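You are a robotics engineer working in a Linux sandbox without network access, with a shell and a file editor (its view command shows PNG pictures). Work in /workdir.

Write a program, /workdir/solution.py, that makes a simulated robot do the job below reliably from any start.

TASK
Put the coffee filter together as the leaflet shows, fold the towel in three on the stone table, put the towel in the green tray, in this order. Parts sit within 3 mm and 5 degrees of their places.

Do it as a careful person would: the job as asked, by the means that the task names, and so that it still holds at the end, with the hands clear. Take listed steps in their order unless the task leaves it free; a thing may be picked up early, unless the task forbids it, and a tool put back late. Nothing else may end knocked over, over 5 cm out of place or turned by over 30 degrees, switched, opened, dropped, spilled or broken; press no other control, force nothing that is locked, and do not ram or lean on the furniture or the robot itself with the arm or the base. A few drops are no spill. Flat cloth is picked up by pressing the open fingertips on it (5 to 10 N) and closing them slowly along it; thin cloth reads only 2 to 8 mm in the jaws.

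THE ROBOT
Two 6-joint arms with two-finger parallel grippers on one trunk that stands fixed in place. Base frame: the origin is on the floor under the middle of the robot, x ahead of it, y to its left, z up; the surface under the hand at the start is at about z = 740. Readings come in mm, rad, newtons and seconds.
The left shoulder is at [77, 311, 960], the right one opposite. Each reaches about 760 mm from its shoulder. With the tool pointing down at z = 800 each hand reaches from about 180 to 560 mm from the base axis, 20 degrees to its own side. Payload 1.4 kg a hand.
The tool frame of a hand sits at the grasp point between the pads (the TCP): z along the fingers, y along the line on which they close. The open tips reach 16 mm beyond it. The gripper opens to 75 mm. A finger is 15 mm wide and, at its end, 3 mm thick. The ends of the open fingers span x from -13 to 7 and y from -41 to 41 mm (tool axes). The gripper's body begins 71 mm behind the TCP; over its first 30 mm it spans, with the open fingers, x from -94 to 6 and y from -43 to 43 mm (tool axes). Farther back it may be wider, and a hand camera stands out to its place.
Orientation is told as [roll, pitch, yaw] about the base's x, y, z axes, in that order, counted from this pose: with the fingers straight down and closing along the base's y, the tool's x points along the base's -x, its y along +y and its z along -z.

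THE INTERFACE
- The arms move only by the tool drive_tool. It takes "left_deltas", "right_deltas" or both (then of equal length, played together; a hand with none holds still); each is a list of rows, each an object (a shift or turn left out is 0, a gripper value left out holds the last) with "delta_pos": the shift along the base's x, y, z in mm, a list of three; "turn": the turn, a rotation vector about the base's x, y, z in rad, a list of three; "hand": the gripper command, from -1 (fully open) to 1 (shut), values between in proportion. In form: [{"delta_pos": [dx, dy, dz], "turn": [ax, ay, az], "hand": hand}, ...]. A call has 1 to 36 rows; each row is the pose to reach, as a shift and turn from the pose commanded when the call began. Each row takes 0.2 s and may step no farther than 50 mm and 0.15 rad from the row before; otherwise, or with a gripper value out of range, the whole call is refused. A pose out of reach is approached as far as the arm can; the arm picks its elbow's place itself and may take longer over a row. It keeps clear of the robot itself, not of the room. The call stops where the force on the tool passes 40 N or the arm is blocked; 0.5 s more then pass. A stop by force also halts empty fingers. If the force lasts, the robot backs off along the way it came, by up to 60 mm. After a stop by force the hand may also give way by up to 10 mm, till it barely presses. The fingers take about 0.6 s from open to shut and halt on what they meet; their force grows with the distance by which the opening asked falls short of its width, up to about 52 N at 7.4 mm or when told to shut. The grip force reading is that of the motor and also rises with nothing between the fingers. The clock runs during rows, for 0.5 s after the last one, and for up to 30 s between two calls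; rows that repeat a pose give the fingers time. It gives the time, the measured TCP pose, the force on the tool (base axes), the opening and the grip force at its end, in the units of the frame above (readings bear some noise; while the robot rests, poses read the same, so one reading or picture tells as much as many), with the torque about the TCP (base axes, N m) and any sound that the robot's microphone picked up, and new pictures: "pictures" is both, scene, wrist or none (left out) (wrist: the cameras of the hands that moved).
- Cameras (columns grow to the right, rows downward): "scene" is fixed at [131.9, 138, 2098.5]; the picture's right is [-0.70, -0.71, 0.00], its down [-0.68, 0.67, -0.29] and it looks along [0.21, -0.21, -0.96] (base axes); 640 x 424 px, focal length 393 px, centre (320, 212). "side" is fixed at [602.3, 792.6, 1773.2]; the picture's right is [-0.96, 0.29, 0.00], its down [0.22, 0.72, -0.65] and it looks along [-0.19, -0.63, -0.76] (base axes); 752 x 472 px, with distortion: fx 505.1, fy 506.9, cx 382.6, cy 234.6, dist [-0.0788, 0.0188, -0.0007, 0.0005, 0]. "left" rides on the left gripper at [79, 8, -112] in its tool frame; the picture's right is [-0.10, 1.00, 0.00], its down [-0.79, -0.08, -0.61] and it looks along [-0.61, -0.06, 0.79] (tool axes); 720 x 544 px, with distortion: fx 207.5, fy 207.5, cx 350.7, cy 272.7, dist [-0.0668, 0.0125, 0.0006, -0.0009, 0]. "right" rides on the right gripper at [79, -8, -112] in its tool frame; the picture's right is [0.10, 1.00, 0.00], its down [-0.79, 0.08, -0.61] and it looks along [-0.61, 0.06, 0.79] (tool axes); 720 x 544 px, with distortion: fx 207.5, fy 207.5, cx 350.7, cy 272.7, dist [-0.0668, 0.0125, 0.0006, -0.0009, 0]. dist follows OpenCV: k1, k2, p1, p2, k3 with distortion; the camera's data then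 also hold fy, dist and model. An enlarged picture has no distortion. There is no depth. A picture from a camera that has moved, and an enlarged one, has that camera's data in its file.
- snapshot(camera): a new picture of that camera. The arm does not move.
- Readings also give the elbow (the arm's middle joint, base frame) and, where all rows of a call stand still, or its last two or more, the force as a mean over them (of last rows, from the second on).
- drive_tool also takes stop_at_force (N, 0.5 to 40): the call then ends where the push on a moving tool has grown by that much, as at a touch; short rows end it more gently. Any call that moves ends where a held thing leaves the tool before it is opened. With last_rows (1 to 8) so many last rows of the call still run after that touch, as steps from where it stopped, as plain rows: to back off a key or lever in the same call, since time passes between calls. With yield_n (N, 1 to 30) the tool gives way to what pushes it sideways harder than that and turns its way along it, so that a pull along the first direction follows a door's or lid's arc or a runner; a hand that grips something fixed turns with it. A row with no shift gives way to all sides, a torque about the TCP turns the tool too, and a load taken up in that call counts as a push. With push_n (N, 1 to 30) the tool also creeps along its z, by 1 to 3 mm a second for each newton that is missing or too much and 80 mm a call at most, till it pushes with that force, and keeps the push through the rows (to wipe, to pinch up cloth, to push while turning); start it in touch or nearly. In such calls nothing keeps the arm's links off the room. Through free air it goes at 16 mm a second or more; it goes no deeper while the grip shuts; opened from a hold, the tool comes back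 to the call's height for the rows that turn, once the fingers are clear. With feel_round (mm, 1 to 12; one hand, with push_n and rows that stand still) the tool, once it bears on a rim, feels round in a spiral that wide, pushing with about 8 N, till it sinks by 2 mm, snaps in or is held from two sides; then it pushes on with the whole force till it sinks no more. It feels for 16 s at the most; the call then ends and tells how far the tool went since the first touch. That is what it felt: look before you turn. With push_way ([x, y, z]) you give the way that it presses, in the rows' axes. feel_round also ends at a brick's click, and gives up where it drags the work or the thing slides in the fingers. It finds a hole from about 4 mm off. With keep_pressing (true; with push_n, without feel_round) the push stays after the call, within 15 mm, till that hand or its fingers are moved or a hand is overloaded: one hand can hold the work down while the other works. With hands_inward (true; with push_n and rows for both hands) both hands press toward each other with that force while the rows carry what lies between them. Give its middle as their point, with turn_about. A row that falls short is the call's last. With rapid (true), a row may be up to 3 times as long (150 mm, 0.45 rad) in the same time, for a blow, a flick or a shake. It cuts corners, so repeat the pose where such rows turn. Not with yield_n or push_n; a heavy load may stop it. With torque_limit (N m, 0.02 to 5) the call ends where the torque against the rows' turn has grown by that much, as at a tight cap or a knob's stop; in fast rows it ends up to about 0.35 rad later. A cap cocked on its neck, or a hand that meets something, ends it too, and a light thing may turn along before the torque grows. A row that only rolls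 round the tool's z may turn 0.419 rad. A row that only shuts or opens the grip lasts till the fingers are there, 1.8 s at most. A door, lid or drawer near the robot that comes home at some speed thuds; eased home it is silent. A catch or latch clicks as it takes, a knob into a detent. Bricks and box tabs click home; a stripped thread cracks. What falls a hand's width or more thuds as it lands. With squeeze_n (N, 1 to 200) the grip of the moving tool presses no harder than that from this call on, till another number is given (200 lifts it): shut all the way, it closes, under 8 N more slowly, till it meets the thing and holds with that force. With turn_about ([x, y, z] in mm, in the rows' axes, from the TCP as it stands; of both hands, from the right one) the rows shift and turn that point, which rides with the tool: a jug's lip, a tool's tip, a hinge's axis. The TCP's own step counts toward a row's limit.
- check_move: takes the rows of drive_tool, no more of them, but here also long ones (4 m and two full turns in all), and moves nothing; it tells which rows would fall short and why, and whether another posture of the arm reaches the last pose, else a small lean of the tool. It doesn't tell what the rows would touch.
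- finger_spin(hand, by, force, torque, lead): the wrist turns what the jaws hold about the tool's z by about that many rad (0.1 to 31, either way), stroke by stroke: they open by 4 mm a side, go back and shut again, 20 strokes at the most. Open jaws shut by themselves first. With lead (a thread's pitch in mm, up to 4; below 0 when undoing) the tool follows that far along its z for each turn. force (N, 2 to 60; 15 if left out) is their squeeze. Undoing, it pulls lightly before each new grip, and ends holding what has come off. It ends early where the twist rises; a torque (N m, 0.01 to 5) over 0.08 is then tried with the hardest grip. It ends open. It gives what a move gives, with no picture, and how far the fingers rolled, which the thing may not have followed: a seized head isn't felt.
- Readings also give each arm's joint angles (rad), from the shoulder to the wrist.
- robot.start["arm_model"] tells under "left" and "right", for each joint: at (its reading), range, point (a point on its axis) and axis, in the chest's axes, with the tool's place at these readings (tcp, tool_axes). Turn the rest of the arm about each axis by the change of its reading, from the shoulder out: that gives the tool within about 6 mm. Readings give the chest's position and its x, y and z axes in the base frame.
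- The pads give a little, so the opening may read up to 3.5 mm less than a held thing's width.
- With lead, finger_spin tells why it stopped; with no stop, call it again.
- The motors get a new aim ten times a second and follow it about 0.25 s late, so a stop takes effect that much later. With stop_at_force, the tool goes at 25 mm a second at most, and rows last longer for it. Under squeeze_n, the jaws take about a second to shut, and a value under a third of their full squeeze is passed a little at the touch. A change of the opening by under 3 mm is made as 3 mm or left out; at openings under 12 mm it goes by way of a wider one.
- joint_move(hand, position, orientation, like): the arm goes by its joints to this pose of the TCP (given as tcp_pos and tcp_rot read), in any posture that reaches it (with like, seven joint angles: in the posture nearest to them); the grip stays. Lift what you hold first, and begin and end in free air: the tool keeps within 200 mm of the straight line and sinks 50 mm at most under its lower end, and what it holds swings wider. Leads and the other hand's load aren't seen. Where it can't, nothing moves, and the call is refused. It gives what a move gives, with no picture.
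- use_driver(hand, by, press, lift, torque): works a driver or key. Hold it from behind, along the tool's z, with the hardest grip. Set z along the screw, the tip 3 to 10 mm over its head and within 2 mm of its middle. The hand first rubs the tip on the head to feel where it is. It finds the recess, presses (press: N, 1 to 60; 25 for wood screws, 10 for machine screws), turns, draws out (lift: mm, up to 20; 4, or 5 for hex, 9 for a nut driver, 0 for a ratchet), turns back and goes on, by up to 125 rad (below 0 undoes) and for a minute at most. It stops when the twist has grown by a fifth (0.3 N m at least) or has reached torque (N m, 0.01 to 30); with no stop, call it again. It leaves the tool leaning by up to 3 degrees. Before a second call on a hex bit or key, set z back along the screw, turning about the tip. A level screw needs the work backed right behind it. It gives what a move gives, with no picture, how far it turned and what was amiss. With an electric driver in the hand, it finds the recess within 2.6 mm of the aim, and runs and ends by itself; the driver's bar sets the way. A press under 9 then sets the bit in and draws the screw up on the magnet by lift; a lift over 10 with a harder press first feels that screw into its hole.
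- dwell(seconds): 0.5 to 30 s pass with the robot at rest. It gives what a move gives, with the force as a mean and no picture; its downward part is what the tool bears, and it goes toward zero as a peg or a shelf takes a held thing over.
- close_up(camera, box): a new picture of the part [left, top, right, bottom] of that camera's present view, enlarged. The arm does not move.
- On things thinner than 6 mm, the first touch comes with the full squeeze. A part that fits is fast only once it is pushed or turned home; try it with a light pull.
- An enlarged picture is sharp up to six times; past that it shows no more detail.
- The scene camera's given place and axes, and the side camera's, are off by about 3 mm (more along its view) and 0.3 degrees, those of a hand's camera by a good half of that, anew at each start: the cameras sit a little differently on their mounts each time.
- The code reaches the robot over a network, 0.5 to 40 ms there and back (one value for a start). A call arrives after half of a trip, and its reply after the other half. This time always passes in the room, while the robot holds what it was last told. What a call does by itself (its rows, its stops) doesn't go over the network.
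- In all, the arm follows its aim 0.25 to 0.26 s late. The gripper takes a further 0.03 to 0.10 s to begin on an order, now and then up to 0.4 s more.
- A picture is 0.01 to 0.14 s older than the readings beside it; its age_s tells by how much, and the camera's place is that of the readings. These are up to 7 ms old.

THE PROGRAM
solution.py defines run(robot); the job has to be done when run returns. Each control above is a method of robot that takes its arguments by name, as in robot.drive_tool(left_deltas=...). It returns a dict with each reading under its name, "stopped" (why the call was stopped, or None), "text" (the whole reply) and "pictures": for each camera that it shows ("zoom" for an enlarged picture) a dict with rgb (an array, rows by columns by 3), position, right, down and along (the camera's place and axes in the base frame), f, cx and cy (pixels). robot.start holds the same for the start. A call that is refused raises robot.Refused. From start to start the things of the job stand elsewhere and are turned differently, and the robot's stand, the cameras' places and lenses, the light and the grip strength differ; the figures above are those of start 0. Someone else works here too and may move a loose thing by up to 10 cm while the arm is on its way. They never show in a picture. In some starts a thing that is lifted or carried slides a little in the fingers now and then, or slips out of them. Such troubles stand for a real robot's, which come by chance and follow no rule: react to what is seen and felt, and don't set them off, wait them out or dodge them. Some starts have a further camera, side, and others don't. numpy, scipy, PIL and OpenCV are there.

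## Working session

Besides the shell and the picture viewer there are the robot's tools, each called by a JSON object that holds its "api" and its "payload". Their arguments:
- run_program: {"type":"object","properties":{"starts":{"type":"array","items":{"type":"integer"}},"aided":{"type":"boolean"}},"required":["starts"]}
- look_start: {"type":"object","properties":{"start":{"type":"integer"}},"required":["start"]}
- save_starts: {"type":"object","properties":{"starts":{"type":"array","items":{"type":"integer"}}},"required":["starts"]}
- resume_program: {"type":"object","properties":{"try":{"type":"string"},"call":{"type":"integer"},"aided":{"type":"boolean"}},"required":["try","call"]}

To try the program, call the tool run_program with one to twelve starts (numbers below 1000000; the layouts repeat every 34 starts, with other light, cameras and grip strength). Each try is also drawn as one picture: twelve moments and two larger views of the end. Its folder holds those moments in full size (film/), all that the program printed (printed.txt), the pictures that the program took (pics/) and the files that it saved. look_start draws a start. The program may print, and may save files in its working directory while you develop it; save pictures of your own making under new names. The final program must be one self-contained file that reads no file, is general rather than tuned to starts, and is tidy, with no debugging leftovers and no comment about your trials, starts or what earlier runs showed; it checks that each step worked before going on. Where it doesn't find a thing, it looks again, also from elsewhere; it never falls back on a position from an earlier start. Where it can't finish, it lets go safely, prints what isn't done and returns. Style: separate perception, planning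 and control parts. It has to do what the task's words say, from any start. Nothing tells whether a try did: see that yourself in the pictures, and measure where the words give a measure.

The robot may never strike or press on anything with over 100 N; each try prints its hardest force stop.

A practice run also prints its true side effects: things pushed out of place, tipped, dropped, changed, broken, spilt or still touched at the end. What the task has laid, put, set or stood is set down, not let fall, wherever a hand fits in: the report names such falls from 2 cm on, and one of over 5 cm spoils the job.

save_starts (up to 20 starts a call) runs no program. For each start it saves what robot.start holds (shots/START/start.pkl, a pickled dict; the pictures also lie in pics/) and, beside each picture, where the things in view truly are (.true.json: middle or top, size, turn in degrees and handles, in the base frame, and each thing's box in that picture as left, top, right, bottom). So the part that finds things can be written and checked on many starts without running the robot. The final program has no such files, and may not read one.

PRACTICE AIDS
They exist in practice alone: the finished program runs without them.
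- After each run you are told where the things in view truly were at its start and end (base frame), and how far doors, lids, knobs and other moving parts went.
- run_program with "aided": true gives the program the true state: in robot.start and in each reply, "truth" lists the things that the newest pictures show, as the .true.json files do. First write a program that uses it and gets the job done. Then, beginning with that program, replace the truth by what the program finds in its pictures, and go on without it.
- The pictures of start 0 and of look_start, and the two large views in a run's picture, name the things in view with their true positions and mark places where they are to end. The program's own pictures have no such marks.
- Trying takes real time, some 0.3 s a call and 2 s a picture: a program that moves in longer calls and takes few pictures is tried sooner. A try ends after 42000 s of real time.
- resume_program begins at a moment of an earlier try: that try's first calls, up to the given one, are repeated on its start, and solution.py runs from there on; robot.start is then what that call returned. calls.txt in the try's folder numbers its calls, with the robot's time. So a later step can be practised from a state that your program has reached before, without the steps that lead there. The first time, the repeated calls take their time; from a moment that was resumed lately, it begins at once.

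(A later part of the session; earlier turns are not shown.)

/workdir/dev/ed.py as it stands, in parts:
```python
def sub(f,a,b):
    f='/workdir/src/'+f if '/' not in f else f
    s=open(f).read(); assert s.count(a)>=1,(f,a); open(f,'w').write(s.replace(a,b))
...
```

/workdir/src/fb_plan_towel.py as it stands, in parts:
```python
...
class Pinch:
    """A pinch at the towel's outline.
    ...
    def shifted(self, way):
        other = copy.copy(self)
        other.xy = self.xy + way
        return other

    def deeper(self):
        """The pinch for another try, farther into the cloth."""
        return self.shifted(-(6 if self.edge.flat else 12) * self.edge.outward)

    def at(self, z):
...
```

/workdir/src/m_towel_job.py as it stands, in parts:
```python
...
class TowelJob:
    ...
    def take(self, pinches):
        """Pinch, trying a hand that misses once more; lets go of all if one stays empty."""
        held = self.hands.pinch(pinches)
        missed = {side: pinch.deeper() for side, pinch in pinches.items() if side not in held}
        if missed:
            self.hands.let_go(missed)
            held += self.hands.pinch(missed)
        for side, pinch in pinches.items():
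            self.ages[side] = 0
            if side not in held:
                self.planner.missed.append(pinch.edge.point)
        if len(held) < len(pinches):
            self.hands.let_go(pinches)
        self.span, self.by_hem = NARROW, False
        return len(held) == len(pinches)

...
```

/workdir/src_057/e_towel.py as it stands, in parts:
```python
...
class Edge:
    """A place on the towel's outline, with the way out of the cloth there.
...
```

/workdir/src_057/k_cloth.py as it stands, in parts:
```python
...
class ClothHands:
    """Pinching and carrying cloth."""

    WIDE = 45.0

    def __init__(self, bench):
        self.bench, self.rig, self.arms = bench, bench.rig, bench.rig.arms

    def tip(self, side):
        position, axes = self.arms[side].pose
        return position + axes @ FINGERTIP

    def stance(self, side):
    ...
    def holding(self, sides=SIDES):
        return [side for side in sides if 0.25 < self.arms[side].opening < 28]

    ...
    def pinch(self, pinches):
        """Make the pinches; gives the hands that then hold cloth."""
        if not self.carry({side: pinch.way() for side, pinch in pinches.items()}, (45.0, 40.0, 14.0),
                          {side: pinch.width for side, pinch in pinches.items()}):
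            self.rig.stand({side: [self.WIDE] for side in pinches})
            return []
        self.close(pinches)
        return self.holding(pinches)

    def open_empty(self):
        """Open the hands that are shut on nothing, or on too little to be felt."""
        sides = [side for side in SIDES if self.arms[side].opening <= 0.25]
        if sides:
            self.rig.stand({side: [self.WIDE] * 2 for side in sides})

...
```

```bash
cd /workdir/dev; cat > /tmp/p.py <<'EOF'
from ed import *
sub('fb_plan_towel.py', '''    def deeper(self):
        """The pinch for another try, farther into the cloth."""
        return self.shifted(-(6 if self.edge.flat else 12) * self.edge.outward)
''', '''    def again(self):
        """The pinch for another try: farther into flat cloth, else as for an edge of several layers."""
        if self.edge.flat:
            return self.shifted(-6 * self.edge.outward)
        other = Pinch(Edge(self.edge.point, self.edge.outward, layers=2), self.yaw)
        return other.shifted(self.xy - other.xy)
''')
sub('m_towel_job.py', 'pinch.deeper()', 'pinch.again()')
sub('k_cloth.py', '''    WIDE = 45.0
''', '''    WIDE, EMPTY, FULL_PINCH = 45.0, 0.55, 1.15
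''')
sub('k_cloth.py', '''if 0.25 < self.arms[side].opening < 28]''', '''if self.EMPTY < self.arms[side].opening < 28]''')
sub('k_cloth.py', '''        return self.holding(pinches)
''', '''        return [side for side in self.holding(pinches) if self.arms[side].opening > self.FULL_PINCH]
''')
sub('k_cloth.py', '''self.arms[side].opening <= 0.25]''', '''self.arms[side].opening <= self.EMPTY]''')
EOF
PYTHONPATH=.:$PYTHONPATH python3 /tmp/p.py; grep -n "deeper" -r ../src *.py | head; cd ..; cat src/a_head.py src/b_geometry.py
```

```text
e35.py:18:    J=wake(robot,'052','f_%d'%CK[start_no()]); J.home=J.errand.home; DEV['limit']=1e9; J.deeper=V['deeper']
t68.py:4:    packet=P.packet(c); inset=P.grip_inset(c,packet)+J.deeper
"""Assemble the coffee filter, fold the towel in three and lay it in the green tray.

Lengths are in mm, angles in rad, and places in the robot's base frame.
"""
import copy
import itertools

import cv2
import numpy as np
from scipy import ndimage
from scipy.spatial.transform import Rotation

TABLE_Z = 740.0
BOARD_SIZE, BOARD_Z = (300.0, 130.0), TABLE_Z + 8
TRAY_SIZE, TRAY_RIM_Z, TRAY_FLOOR_Z = (340.0, 180.0), TABLE_Z + 22, TABLE_Z + 4
TOWEL_LENGTH, TOWEL_WIDTH = 380.0, 280.0
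FULL_OPENING, FINGERTIP = 75.0, np.array([-3.0, 0.0, 16.0])
SIDES = ("left", "right")
UP = np.array([0.0, 0.0, 1.0])


class Failure(Exception):
    """A step could not be done."""


# ======================================================================== geometry

def unit(v):
    v = np.asarray(v, float)
    return v / max(np.linalg.norm(v), 1e-12)


def norm(v):
    return float(np.linalg.norm(v))


def by_worth(entry):
    return entry[0]


def rotation(vector):
    return cv2.Rodrigues(np.asarray(vector, float))[0]


def rotvec(matrix):
    return Rotation.from_matrix(matrix).as_rotvec()


def turn_onto(a, b):
    """The least rotation that takes the direction a to the direction b."""
    return rotation(unit(np.cross(a, b)) * np.arctan2(norm(np.cross(a, b)), a @ b))


def attitude(roll=0.0, pitch=0.0, yaw=0.0):
    """Tool axes (columns) for angles counted from the fingers-down pose."""
    angles = np.stack(np.broadcast_arrays(roll, pitch, yaw), -1).astype(float)
    turns = Rotation.from_euler("xyz", angles.reshape(-1, 3)).as_matrix()
    return turns.reshape(angles.shape[:-1] + (3, 3)) * [-1.0, 1.0, -1.0]


def angles_of(axes):
    """The roll, pitch and yaw of tool axes."""
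    return Rotation.from_matrix(axes * [-1.0, 1.0, -1.0]).as_euler("xyz")


def heading(angle):
    return np.stack([np.cos(angle), np.sin(angle)], -1)


def angle_of(v):
    return np.arctan2(np.asarray(v)[..., 1], np.asarray(v)[..., 0])


def wrap(angle, period=2 * np.pi):
    return (angle + period / 2) % period - period / 2


def left_of(v):
    return np.asarray(v)[..., 1::-1] * [-1, 1]


def at(xy, z):
    xy = np.asarray(xy, float)
    return np.stack(np.broadcast_arrays(xy[..., 0], xy[..., 1], z), -1)


def fit(errors, x, mean, spread, scale, rounds=5):
    """Robust least squares: errors far beyond scale count little; x keeps near mean within spread."""
    x, spread = np.array(x, float), np.asarray(spread, float)
    for _ in range(rounds):
        e = errors(x)
        jacobian = np.array([(errors(x + step) - e) / 1e-4 for step in 1e-4 * np.diag(spread)])
        weighted = jacobian / (scale ** 2 + e * e)
        x -= spread * np.linalg.solve(weighted @ jacobian.T + np.eye(len(x)), weighted @ e + (x - mean) / spread)
    return x


class Rect:
    """A rectangle on the table: middle, direction of the long side, length and width."""

    def __init__(self, middle, angle, length, width):
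        self.middle, self.angle = np.array(middle, float), float(angle)
        self.length, self.width = float(length), float(width)
        self.along, self.across = heading(angle), left_of(heading(angle))

    def point(self, along, across):
        return self.middle + np.multiply.outer(along, self.along) + np.multiply.outer(across, self.across)

    def local(self, xy):
        return (np.asarray(xy)[..., :2] - self.middle) @ np.c_[self.along, self.across]

    def distance(self, xy):
        """Signed distance from the outline, negative inside."""
        d = np.abs(self.local(xy)) - [self.length / 2, self.width / 2]
        return np.linalg.norm(np.maximum(d, 0), axis=-1) + np.minimum(d.max(axis=-1), 0)

    def corners(self):
        return np.array([self.point(a * self.length / 2, b * self.width / 2)
                         for a, b in ((-1, -1), (1, -1), (1, 1), (-1, 1))])

    def outline(self):
        return np.concatenate(np.linspace(self.corners(), np.roll(self.corners(), 1, 0), 8))


class View:
    """A picture with its camera. Pixel (0, 0) is the middle of the first pixel."""

    def __init__(self, picture):
        self.rgb = np.asarray(picture["rgb"])
        self.position = np.array(picture["position"], float)
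        self.axes = Rotation.from_matrix(
            np.array([picture["right"], picture["down"], picture["along"]], float)).as_matrix()
        self.focal = np.array([picture["f"], picture.get("fy", picture["f"])], float)
        self.centre = np.array([picture["cx"], picture["cy"]], float) - 0.5
        self.dist = None if picture.get("dist") is None else np.array(picture["dist"], float)
        self.size = np.array(self.rgb.shape[1::-1])

    def moved(self, turn, shift):
        """The same picture with the camera carried along by x -> turn x + shift."""
        other = copy.copy(self)
        other.position, other.axes = turn @ self.position + shift, self.axes @ turn.T
        return other

    def project(self, points):
        q = (np.asarray(points, float) - self.position) @ self.axes.T
        xy = q[..., :2] / np.maximum(q[..., 2:], 1e-3)
        if self.dist is not None:
            k1, k2, p1, p2, k3 = self.dist
            x, y = xy[..., 0], xy[..., 1]
            r2 = np.minimum(x * x + y * y, 9.0)
            k = 1 + r2 * (k1 + r2 * (k2 + r2 * k3))
            xy = np.stack([x * k + 2 * p1 * x * y + p2 * (r2 + 2 * x * x),
                           y * k + p1 * (r2 + 2 * y * y) + 2 * p2 * x * y], -1)
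        return xy * self.focal + self.centre

    def sees(self, points, margin=0):
        u = self.project(points)
        ahead = (np.asarray(points, float) - self.position) @ self.axes[2] > 1
        return ahead & np.all((u >= margin) & (u <= self.size - 1 - margin), axis=-1)

    def pixels(self, points):
        """Where the points show; outside the picture for those that do not."""
        return np.where(self.sees(points)[..., None], self.project(points), -9)

    def rays(self, pixels):
        xy = (np.asarray(pixels, float) - self.centre) / self.focal
        if self.dist is not None:
            xy = cv2.undistortPointsIter(xy.reshape(-1, 1, 2), np.eye(3), self.dist, None, None,
                                         (cv2.TERM_CRITERIA_COUNT, 20, 0)).reshape(xy.shape)
        d = np.concatenate([xy, np.ones_like(xy[..., :1])], -1) @ self.axes
        return d / np.linalg.norm(d, axis=-1, keepdims=True)

    def on_level(self, pixels, z):
        d = self.rays(pixels)
        return self.position + d * ((z - self.position[2]) / d[..., 2:])


def sample(image, pixels):
    """Bilinear values of an image at pixel positions given as an array of rows by columns by 2."""
    u = np.asarray(pixels, np.float32)
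    return cv2.remap(image, u[..., 0], u[..., 1], cv2.INTER_LINEAR)


class Grid:
    """A map of a level patch of the room: rows run along x, columns along y."""

    def __init__(self, middle, half, step):
        self.step, self.count = step, int(2 * half / step) + 1
        self.origin = np.asarray(middle[:2], float) - half

    def world(self, cells):
        return self.origin + np.asarray(cells, float)[..., ::-1] * self.step

    def cells(self, xy):
        return ((np.asarray(xy, float)[..., :2] - self.origin) / self.step)[..., ::-1]

    def points(self):
        return self.world(np.stack(np.meshgrid(*[np.arange(self.count)] * 2), -1))

    def pixels(self, view, z):
        return view.pixels(at(self.points(), z))


class Kinematics:
    """One arm's six working joints (swing, three hinges, wrist yaw, roll), from the robot's model."""

    JOINTS = [0, 1, 3, 4, 5, 6]

    def __init__(self, model, chest_position, chest_axes):
        origin, axes = np.array(chest_position, float), np.array(chest_axes, float)
        self.zero = np.array(model["at"], float)[self.JOINTS]
        self.limits = np.array(model["range"], float)[self.JOINTS]
        self.points = np.array(model["point"], float)[self.JOINTS] @ axes + origin
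        self.axes = np.array([unit(a) for a in np.array(model["axis"], float)[self.JOINTS] @ axes])
        self.tcp = np.array(model["tcp"], float) @ axes + origin
        self.tool = Rotation.from_matrix((np.array(model["tool_axes"], float) @ axes).T).as_matrix()
        self.base = self.points[0, :2]
        wrist = self.points[5] + self.axes[5] * ((self.points[4] - self.points[5]) @ self.axes[5])
        self.wrist = (wrist - self.tcp) @ self.tool
        self.shoulder = np.array([norm(self.points[1, :2] - self.base), self.points[1, 2]])
        self.links = np.linalg.norm(np.diff(np.r_[self.points[1:4], [wrist]], axis=0), axis=1)
        self.shape_zero = self.shape(self.tcp, self.tool)
        self.straight_elbow = self.zero[2] - self.shape_zero[2]
        self.signs = np.sign([wrap(self.shape(*self.forward(self.zero + step)) - self.shape_zero)[i]
                              for i, step in enumerate(0.05 * np.eye(6))])

    def chain(self, q):
        """Tool position and axes, and a point on and the direction of each joint's axis."""
        turn, shift, points, axes = np.eye(3), np.zeros(3), [], []
        for point, axis, angle in zip(self.points, self.axes, q - self.zero):
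            points.append(turn @ point + shift)
            axes.append(turn @ axis)
            step = rotation(axis * angle)
            shift, turn = turn @ (point - step @ point) + shift, turn @ step
        return turn @ self.tcp + shift, turn @ self.tool, np.array(points), np.array(axes)

    def forward(self, q):
        return self.chain(q)[:2]

    def bearing(self, xy):
        return angle_of(np.asarray(xy)[..., :2] - self.base)

    def shape(self, position, axes):
        """The angles from link to link for tool poses, elbow up; not a number out of reach."""
        wrist = position + axes @ self.wrist
        swing = self.bearing(wrist)
        outward, fingers = at(heading(swing), 0), axes[..., 2]
        sideways = np.cross(UP, outward)
        hand = np.arctan2(np.sum(fingers * outward, -1), fingers[..., 2])
        upper, fore, last = self.links
        out = np.linalg.norm(wrist[..., :2] - self.base, axis=-1) - last * np.sin(hand) - self.shoulder[0]
        up = wrist[..., 2] - last * np.cos(hand) - self.shoulder[1]
        cosine = (out ** 2 + up ** 2 - upper ** 2 - fore ** 2) / (2 * upper * fore)
        elbow = np.arccos(np.where(abs(cosine) < 1, cosine, np.nan))
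        shoulder = np.arctan2(out, up) - np.arctan2(fore * np.sin(elbow), upper + fore * np.cos(elbow))
        pivot = np.cross(sideways, fingers)
        return np.stack([swing, shoulder, elbow, hand - shoulder - elbow,
                         np.arcsin(np.clip(np.sum(fingers * sideways, -1), -1, 1)),
                         np.arctan2(np.sum(axes[..., 1] * pivot, -1), np.sum(axes[..., 0] * pivot, -1))], -1)

    def forearm(self, position, axes):
        """For tool poses, points along the forearm and in the motor that stands out from the wrist."""
        swing, shoulder, elbow = np.moveaxis(self.shape(position, axes)[..., :3, None], -2, 0)
        along = self.links[1] * np.array([0.0, 0.25, 0.5, 0.75])
        out = self.shoulder[0] + self.links[0] * np.sin(shoulder) + along * np.sin(shoulder + elbow)
        up = self.shoulder[1] + self.links[0] * np.cos(shoulder) + along * np.cos(shoulder + elbow)
        pivot = np.cross(axes[..., 2], at(left_of(heading(swing[..., 0])), 0))
        motor = position + axes @ self.wrist + 65 * pivot / np.linalg.norm(pivot, axis=-1, keepdims=True)
        return np.concatenate([at(self.base + out[..., None] * heading(swing), up), motor[..., None, :]], axis=-2)

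    def inverse(self, position, axes):
        """Joint angles for tool poses, within the joints' ranges or not."""
        middle = self.limits.mean(axis=1)
        return middle + wrap(self.zero + self.signs * (self.shape(position, axes) - self.shape_zero) - middle)


class ArmErrors:
    """How an arm's true joint angles differ from those read: offsets, play and sag."""

    PLAY = np.radians([0.1, 0.1, 0.05, 0.12, 0.22, 0.2])
    COMPLIANCE = np.radians([0.0, 0.1, 0.05, 0.6, 0.6, 0.0]) / 100
    MEAN = np.r_[np.zeros(6), 1.0, 1.0]
    SPREAD = np.r_[np.radians([1.2, 1.2, 1.2, 3.5, 2.5, 4.0]), 0.7, 1.0]

    def __init__(self, kinematics, values=MEAN):
        self.kinematics, self.values = kinematics, np.array(values)

    def shift(self, q, lean):
        """True minus read angles; lean is the way (-1 to 1) that each motor last pulled."""
        position, axes, points, joint_axes = self.kinematics.chain(q)
        arms = position + axes @ [-35, 0, -95] - points
        moment = arms[:, 0] * joint_axes[:, 1] - arms[:, 1] * joint_axes[:, 0] - [0, 350, 220, 0, 0, 0]
        return self.values[:6] - self.values[6] * self.PLAY * lean + self.values[7] * self.COMPLIANCE * moment

    def correct(self, view, q, lean):
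        """A hand camera's view, moved from where it was read to where it truly is."""
        p0, r0 = self.kinematics.forward(q)
        p1, r1 = self.kinematics.forward(q + self.shift(q, lean))
        return view.moved(r1 @ r0.T, p1 - r1 @ r0.T @ p0)


def correct_scene(view, error):
    """The scene camera's view, shifted by error[:3] and turned by error[3:]."""
    turn = rotation(error[3:])
    return view.moved(turn, view.position + error[:3] - turn @ view.position)
```

```bash
cd /workdir; cat src/d_room.py src/dd_parts.py
```

```text
# ======================================================================== perception: the room

def soft(x):
    """0 below -0.5, 1 above 0.5 and a ramp between."""
    return np.clip(x + 0.5, 0, 1)


def disc(radius):
    return cv2.getStructuringElement(cv2.MORPH_ELLIPSE, (2 * int(radius) + 1,) * 2)


def mean_under(image, mask):
    """For each pixel, the mean of an image under a mask centred on it."""
    return cv2.filter2D(image, -1, (mask / mask.sum()).astype(np.float32), borderType=cv2.BORDER_CONSTANT)


def blobs(mask):
    """The connected parts of a mask, the largest first."""
    count, labels, stats, _ = cv2.connectedComponentsWithStats(mask.astype(np.uint8))
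    return [labels == i for i in sorted(range(1, count), key=lambda i: -stats[i, cv2.CC_STAT_AREA])[:12]]


def table_colour(view):
    """The colour of the bare table in a picture: that of the brighter half of the work area."""
    grid = Grid((430, -100), 260, 12)
    pixels = grid.pixels(view, TABLE_Z)
    colours = sample(cv2.GaussianBlur(view.rgb, (0, 0), 1.5), pixels)[pixels[..., 0] >= 0].astype(float) + 1
    if len(colours) < 20:
        colours = view.rgb[::8, ::8].reshape(-1, 3).astype(float) + 1
    return np.median(colours[colours[:, 1] >= np.median(colours[:, 1])], axis=0)


class Colours:
    """What each pixel looks like, judged against the table's colour."""

    def __init__(self, view, table=None, blur=0.8):
        table = table_colour(view) if table is None else table
        self.relative = cv2.GaussianBlur(view.rgb.astype(np.float32), (0, 0), blur) / table.astype(np.float32)
        log = np.log(self.relative + 0.03)
        self.red, self.blue, self.light = log[..., 0] - log[..., 1], log[..., 2] - log[..., 1], log[..., 1]
        self.table = (soft((0.10 - abs(self.red)) / 0.08) * soft((0.13 - abs(self.blue)) / 0.08)
                      * soft((self.light + 0.8) / 0.3))
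        self.tray = soft((-self.red - 0.25) / 0.4)
        self.board = soft((self.red - 0.12) / 0.16) * soft((-self.light - 0.15) / 0.3)


SLABS = {"tray": (TRAY_SIZE, TRAY_RIM_Z, 25.0), "board": (BOARD_SIZE, BOARD_Z, 8.0)}


def slab_outline(name, place, eye):
    """Points on the straight edges that bound the tray or the board as seen from eye.

    Gives them in the slab's own frame, with the edges' outward normals.
    """
    (length, width), top, corner = SLABS[name]
    eye = Rect(place[:2], place[2], length, width).local(eye)
    points, normals = [], []
    for normal, reach, span in (((1, 0), length, width), ((-1, 0), length, width),
                                ((0, 1), width, length), ((0, -1), width, length)):
        normal = np.array(normal, float)
        z = TABLE_Z + 0.5 if eye @ normal > reach / 2 else top - 0.5
        for s in np.arange(corner - span / 2, span / 2 - corner, 8.0):
            points.append(at(normal * reach / 2 + left_of(normal) * s, z))
            normals.append(at(normal, 0))
    return np.array(points), np.array(normals)


def placed(points, place):
    return points @ rotation([0, 0, place[2]]).T + at(place, 0)


def match_outline(view, colours, name, place, search):
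    """Where a slab's edges show near their expected places: own points, pixels, pixel normals."""
    own, normals = slab_outline(name, place, view.position)
    points = placed(own, place)
    seen = view.sees(points, 6) & (abs(np.linalg.norm(view.project(points) - view.centre, axis=1))
                                   < 1.7 * view.focal[0])
    own, normals, points = own[seen], normals[seen], points[seen]
    if not len(own):
        return own, np.zeros((0, 2)), np.zeros((0, 2))
    pixels = view.project(points)
    along = view.project(placed(own + np.cross(UP, normals), place)) - pixels
    across = np.c_[-along[:, 1], along[:, 0]] / np.linalg.norm(along, axis=1, keepdims=True)
    across *= np.sign(np.sum((view.project(placed(own + normals, place)) - pixels) * across, 1))[:, None]
    span, offsets = 10, np.arange(-search - 5, search + 5.1, 0.5)
    lines = pixels[:, None] + across[:, None] * offsets[None, :, None]
    slab = np.cumsum(sample(getattr(colours, name), lines), 1) / span
    table = np.cumsum(sample(colours.table, lines), 1) / span
    score = ((2 * slab[:, span:-span] - slab[:, :-2 * span] - slab[:, 2 * span:])
             * (table[:, 2 * span:] - table[:, span:-span] > 0.25))
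    good, best = score.max(1) > 0.4, score.argmax(1) + span
    tint = sample(colours.relative[..., 0] - colours.relative[..., 1], lines) * (1 if name == "board" else -1)
    near = best[:, None] + np.arange(-5, 6)
    drop = np.maximum(-np.take_along_axis(np.diff(tint, axis=1), near, 1), 0) ** 2 + 1e-9
    shift = np.sum(drop * (offsets[near] + 0.25), 1) / drop.sum(1)
    return own[good], (pixels + across * shift[:, None])[good], across[good]


def outline_error(view, place, match):
    own, pixels, across = match
    return np.sum((view.project(placed(own, place)) - pixels) * across, 1)


def fitted_slab(view, colours, name, place):
    """How many points of a slab's outline bear out its place, and that place, fitted from a rough one."""
    for search in (8, 4, 3):
        match = match_outline(view, colours, name, place, search)
        if len(match[0]) < 20:
            return 0, place
        place = fit(lambda x: outline_error(view, x, match), place, place, [10, 10, 0.1], 1.0)
    return np.sum(abs(outline_error(view, place, match)) < 1), place


def find_slab(view, name, expected=None):
    """The place (x, y, direction) of the tray or the board in a picture, or None."""
    (length, width), top, _ = SLABS[name]
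    colours, grid = Colours(view), Grid((430, -100), 560, 5)
    pixels = grid.pixels(view, top)
    slab, table = sample(getattr(colours, name), pixels), sample(colours.table, pixels)
    reach = int(length / 2 + 50) // grid.step
    local = np.stack(np.meshgrid(*[np.arange(-reach, reach + 1)] * 2), -1)[..., ::-1] * grid.step
    best, rough = 0.45, None
    for angle in np.radians(np.arange(-90, 90, 4)):
        distance = Rect((0, 0), angle, length, width).distance(local)
        left = local @ left_of(heading(angle)) > 0
        score = mean_under(slab - 0.5 * table, distance < 0) + np.minimum(
            *(mean_under(0.5 * table - slab, (abs(distance - 17) < 13) & half) for half in (left, ~left)))
        _, value, _, cell = cv2.minMaxLoc(score)
        if value > best:
            best, rough = value, np.r_[grid.world(cell), angle]
    fits = [fitted_slab(view, colours, name, guess) for guess in (expected, rough) if guess is not None]
    support, place = max(fits, key=by_worth, default=(0, None))
    return place if support >= 15 else None


def calibrate(kinematics, scene_views, hand_shots, places):
    """Both arms' errors and the scene camera's error, from views of the tray and the board.

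    hand_shots are (view, side, joint readings, lean); places are the slabs' rough places.
    Also gives the slabs' places and the misfit of each camera's edge points.
    """
    names = list(places)
    cameras = ["scene"] * len(scene_views) + [side for _, side, _, _ in hand_shots]
    colours = [Colours(view) for view in scene_views + [shot[0] for shot in hand_shots]]
    mean = np.r_[ArmErrors.MEAN, ArmErrors.MEAN, np.zeros(9), np.concatenate([places[name] for name in names])]
    spread = np.r_[ArmErrors.SPREAD, ArmErrors.SPREAD, 3, 3, 5, [0.005] * 3, [0.5] * 3, [30, 30, 0.1] * len(names)]

    def unpack(x):
        arms = {side: ArmErrors(kinematics[side], x[8 * i:8 * i + 8]) for i, side in enumerate(SIDES)}
        views = ([correct_scene(view, x[16:22]) for view in scene_views]
                 + [arms[side].correct(view, q, lean) for view, side, q, lean in hand_shots])
        return arms, views, dict(zip(names, x[25:].reshape(-1, 3)))

    def errors(x):
        _, views, slabs = unpack(x)
        edge_bias = dict(zip(SIDES + ("scene",), x[22:25]))
        return [np.concatenate([outline_error(view, slabs[name], match[name]) for name in names]) - edge_bias[camera]
                for view, match, camera in zip(views, matches, cameras)]

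    x = mean
    for search, scale in ((40, 16.0), (25, 8.0), (12, 4.0), (6, 2.5), (4, 2.0)):
        _, views, slabs = unpack(x)
        matches = [{name: match_outline(view, tint, name, slabs[name], 5 if camera == "scene" else search)
                    for name in names} for view, tint, camera in zip(views, colours, cameras)]
        weights = [3.0 if camera == "scene" else 1.0 for camera in cameras]
        x = fit(lambda x: np.concatenate([w * e for w, e in zip(weights, errors(x))]), x, mean, spread / 2, scale, 3)
    misfit = {camera: np.abs(np.concatenate([e for e, c in zip(errors(x), cameras) if c == camera]))
              for camera in set(cameras)}
    arms, _, slabs = unpack(x)
    return arms, x[16:22], slabs, misfit


# ======================================================================== perception: the filter's parts

class Kind:
    """A part's measures, from its foot: its round top face, its grip and its seat above the cup's foot."""

    def __init__(self, name, radius, level, height, grip_width, grip_level, seat):
        self.name, self.radius, self.level, self.height = name, radius, level, height
        self.grip_width, self.grip_level, self.seat = grip_width, grip_level, seat


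CUP = Kind("cup", 27.25, 58.0, 58.0, 56.0, 38.0, 0.0)
CHAMBER = Kind("chamber", 27.25, 68.0, 68.0, 56.0, 48.0, 51.0)
PLUNGER = Kind("plunger", 22.35, 3.0, 50.0, 13.0, 46.0, 58.0)
LID = Kind("lid", 27.25, 8.0, 26.0, 16.0, 21.0, 112.0)
LID_BY_RIM = Kind("lid", 27.25, 8.0, 26.0, 56.0, 7.0, 112.0)
TUBES, BORE = (CUP, CHAMBER), 25.7


class Part:
    """A part in its place: the middle of its round top face, and its axis."""

    def __init__(self, kind, centre, axis=UP, seen=0.0):
        self.kind, self.centre, self.axis, self.seen = kind, np.array(centre, float), unit(axis), seen

    @property
    def tilt(self):
        return float(np.arccos(np.clip(self.axis[2], -1, 1)))

    @property
    def lies(self):
        return self.tilt > 1.0

    @property
    def lowest(self):
        return self.point(0)[2] - 24 * np.sin(self.tilt)

    def point(self, level):
        return self.centre + (level - self.kind.level) * self.axis

    def spokes(self, eye, angles):
        """Directions square to the axis, at these angles from the one that faces an eye."""
        aside = unit(np.cross(self.axis, eye - self.centre))
        return np.multiply.outer(np.cos(angles), np.cross(aside, self.axis)) + np.multiply.outer(np.sin(angles), aside)

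    def moved(self, turn, shift):
        return Part(self.kind, turn @ self.centre + shift, turn @ self.axis, self.seen)

    def post(self):
        """An upright cylinder round the part: x, y, radius and top."""
        kind, slant = self.kind, np.sin(self.tilt)
        radius = np.hypot(kind.radius, kind.height / 2) if self.lies else kind.radius + slant * kind.height / 2
        x, y, z = self.point(kind.height / 2)
        return x, y, radius, z + abs(self.axis[2]) * kind.height / 2 + slant * kind.radius

    def shines_on(self, eye, ray):
        """Whether its round top face, or its flank if it lies, is what shows on a ray."""
        middle = self.point(self.kind.height / 2) if self.lies else self.centre
        return norm(np.cross(middle - eye, ray)) < (32 if self.lies else 22)


class Sight:
    """A picture of steel parts. Their tops mirror the bluish ceiling, and the tubes are dark inside."""

    def __init__(self, view, table):
        colours = Colours(view, table, 1.0)
        self.view = view
        self.shine = np.clip((colours.blue - colours.red) / 0.15, -0.3, 1.5) * (1 - colours.tray)
        self.dark = -np.log(colours.relative.mean(axis=-1) + 0.03) / 2

    def shine_at(self, points):
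        return np.clip(1.5 * sample(self.shine, self.view.project(points)), 0, 1)

    def shine_map(self, grid, z):
        return np.clip(1.5 * sample(self.shine, grid.pixels(self.view, z)), 0, 1)

    def discs(self, middle, half, table):
        """The rays from the camera to the round steel faces on the table round a place, the clearest first."""
        grid = Grid(middle, half, 2.0)
        shine, radii = self.shine_map(grid, BOARD_Z + 35), np.hypot(*np.mgrid[-19:20, -19:20]) * grid.step
        score = mean_under(shine, radii < 23) - 1.2 * mean_under(shine, (radii > 31) & (radii < 38))
        score, rays = cv2.GaussianBlur(score, (0, 0), 2) * (table.distance(grid.points() + 40 * table.along) < 0), []
        while score.max() > 0.2 and len(rays) < 7:
            cell = cv2.minMaxLoc(score)[3]
            rays.append(unit(at(grid.world(cell), BOARD_Z + 35) - self.view.position))
            cv2.circle(score, cell, 19, 0, -1)
        return rays

    def end_shine(self, tube):
        """How much the end of a tube shines, or None if it is turned away."""
        if tube.axis @ unit(self.view.position - tube.centre) < 0.2:
            return None
        spokes = tube.spokes(self.view.position, np.arange(18) * np.pi / 9)[:, None] * np.arange(2, 17, 3)[:, None]
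        return float(np.percentile(sample(self.shine, self.view.project(tube.centre + spokes)), 70))

    def shows_knob(self, plunger):
        """Whether the round edge of the plunger's knob shows against the smooth inside of the chamber."""
        spokes = at(heading(np.arange(24) * np.pi / 12), 0)[:, None] * np.arange(4.0, 7.6, 0.5)[:, None]
        rings = (plunger.point(PLUNGER.height) + at(shift, 0) + spokes
                 for shift in itertools.product(range(-5, 6), repeat=2))
        return any(np.percentile(np.ptp(sample(self.dark, self.view.project(ring)), axis=1), 15) > 0.1 for ring in rings)

    def knob_contrast(self, lid):
        """How much darker it is where the lid's black knob should be than on its face to either side."""
        spokes = lid.spokes(self.view.position, np.outer([1, -1], np.linspace(1.0, 2.5, 12)))
        knob, face = (sample(self.dark, self.view.project(ring))
                      for ring in (lid.point(LID.height) + 4.5 * spokes, lid.centre + 21 * spokes))
        return float(knob.min() - np.percentile(face, 85))

    def track(self, guess, reach, depth, slant, arc=np.pi, bore=False):
        """A part fitted to the edge of its top face, or of its bore, on the arc that faces the camera.

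        The guess may be off by reach sideways, depth along its axis and slant in tilt.
        """
        view, cue, radius = (self.view, self.dark, BORE) if bore else (self.view, self.shine, guess.kind.radius)
        x = first = np.r_[guess.centre, guess.axis[:2] / guess.axis[2]]
        angles = np.linspace(-arc, arc, 90, endpoint=False)

        def misfit(x):
            axis = unit([x[3], x[4], 1])
            hits = view.position + rays * ((x[:3] - view.position) @ axis / (rays @ axis))[:, None]
            return np.linalg.norm(hits - x[:3], axis=1) - radius

        for search in np.geomspace(reach, 1.2, 4):
            spokes = Part(guess.kind, x[:3], [x[3], x[4], 1]).spokes(view.position, angles)
            radii = radius + np.arange(-search - 1, search + 1, 0.1)
            pixels = view.project(x[:3] + spokes[:, None] * radii[:, None])
            sums = np.cumsum(sample(cue, pixels), axis=1) / 10
            inner, outer = sums[:, 10:-10] - sums[:, :-20], sums[:, 20:] - sums[:, 10:-10]
            drop = (inner - outer) * soft((inner - 0.25) / 0.3)
            good = (drop.max(axis=1) > 0.22) & view.sees(x[:3] + radius * spokes, 8)
            if good.sum() < 12:
                return Part(guess.kind, guess.centre, guess.axis)
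            rays = view.rays(pixels[good, drop.argmax(axis=1)[good] + 10])
            x = fit(misfit, x, first, [reach, reach, depth, slant, slant], search / 5, 4)
        return Part(guess.kind, x[:3], [x[3], x[4], 1], float(np.sum(abs(misfit(x)) < 0.35)) / len(angles))


def lying_tube(kind, sights, middle, ground):
    """The tube on its side that best fits the shine of its flank in several pictures of a place.

    Of its ends, the mouth shines too, while the foot mirrors the warm ground.
    """
    grid, offsets, fits = Grid(middle, 90, 2.0), Grid((0, 0), 56, 2.0).points(), []
    shine = np.mean([sight.shine_map(grid, ground + 1.5 * kind.radius) for sight in sights], axis=0)
    near = np.linalg.norm(grid.points() - middle[:2], axis=-1) < 35
    for angle in np.arange(0, np.pi, 0.04):
        gaps = Rect((0, 0), angle, kind.height, 38).distance(offsets)
        _, score, _, cell = cv2.minMaxLoc((mean_under(shine, gaps < 0) - mean_under(shine, abs(gaps - 7.5) < 3.5)) * near)
        fits.append((score, at(grid.world(cell), ground + kind.grip_width / 2), at(heading(angle), 0)))
    score, middle, axis = max(fits, key=by_worth)
    tubes = [Part(kind, middle + sense * kind.height / 2 * axis, sense * axis, score) for sense in (1, -1)]
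    shines = [[sight.end_shine(tube) for sight in sights] for tube in tubes]
    return tubes[np.argmax([max((value for value in values if value is not None), default=-0.1) for values in shines])]


def upturned_lid(sights, middle, ground):
    """The lid, resting on its knob and its rim, that best fits the shine in several pictures of a place."""
    slant, fits = 0.66, []
    places = at(Grid(middle, 36, 2.5).points().reshape(-1, 2), ground + LID.radius * np.sin(slant))
    for angle in np.arange(24) * np.pi / 12:
        axis = at(np.sin(slant) * heading(angle), -np.cos(slant))
        spokes = Part(LID, middle, axis).spokes(middle + UP, np.arange(20) * np.pi / 10)
        inner, outer = (np.mean([sight.shine_at(places[:, None] + radius * spokes) for sight in sights], axis=(0, 2))
                        for radius in (25, 31))
        fits.append(Part(LID_BY_RIM, places[np.argmax(inner - outer)], axis, np.max(inner - outer)))
    return max(fits, key=lambda part: part.seen)
```

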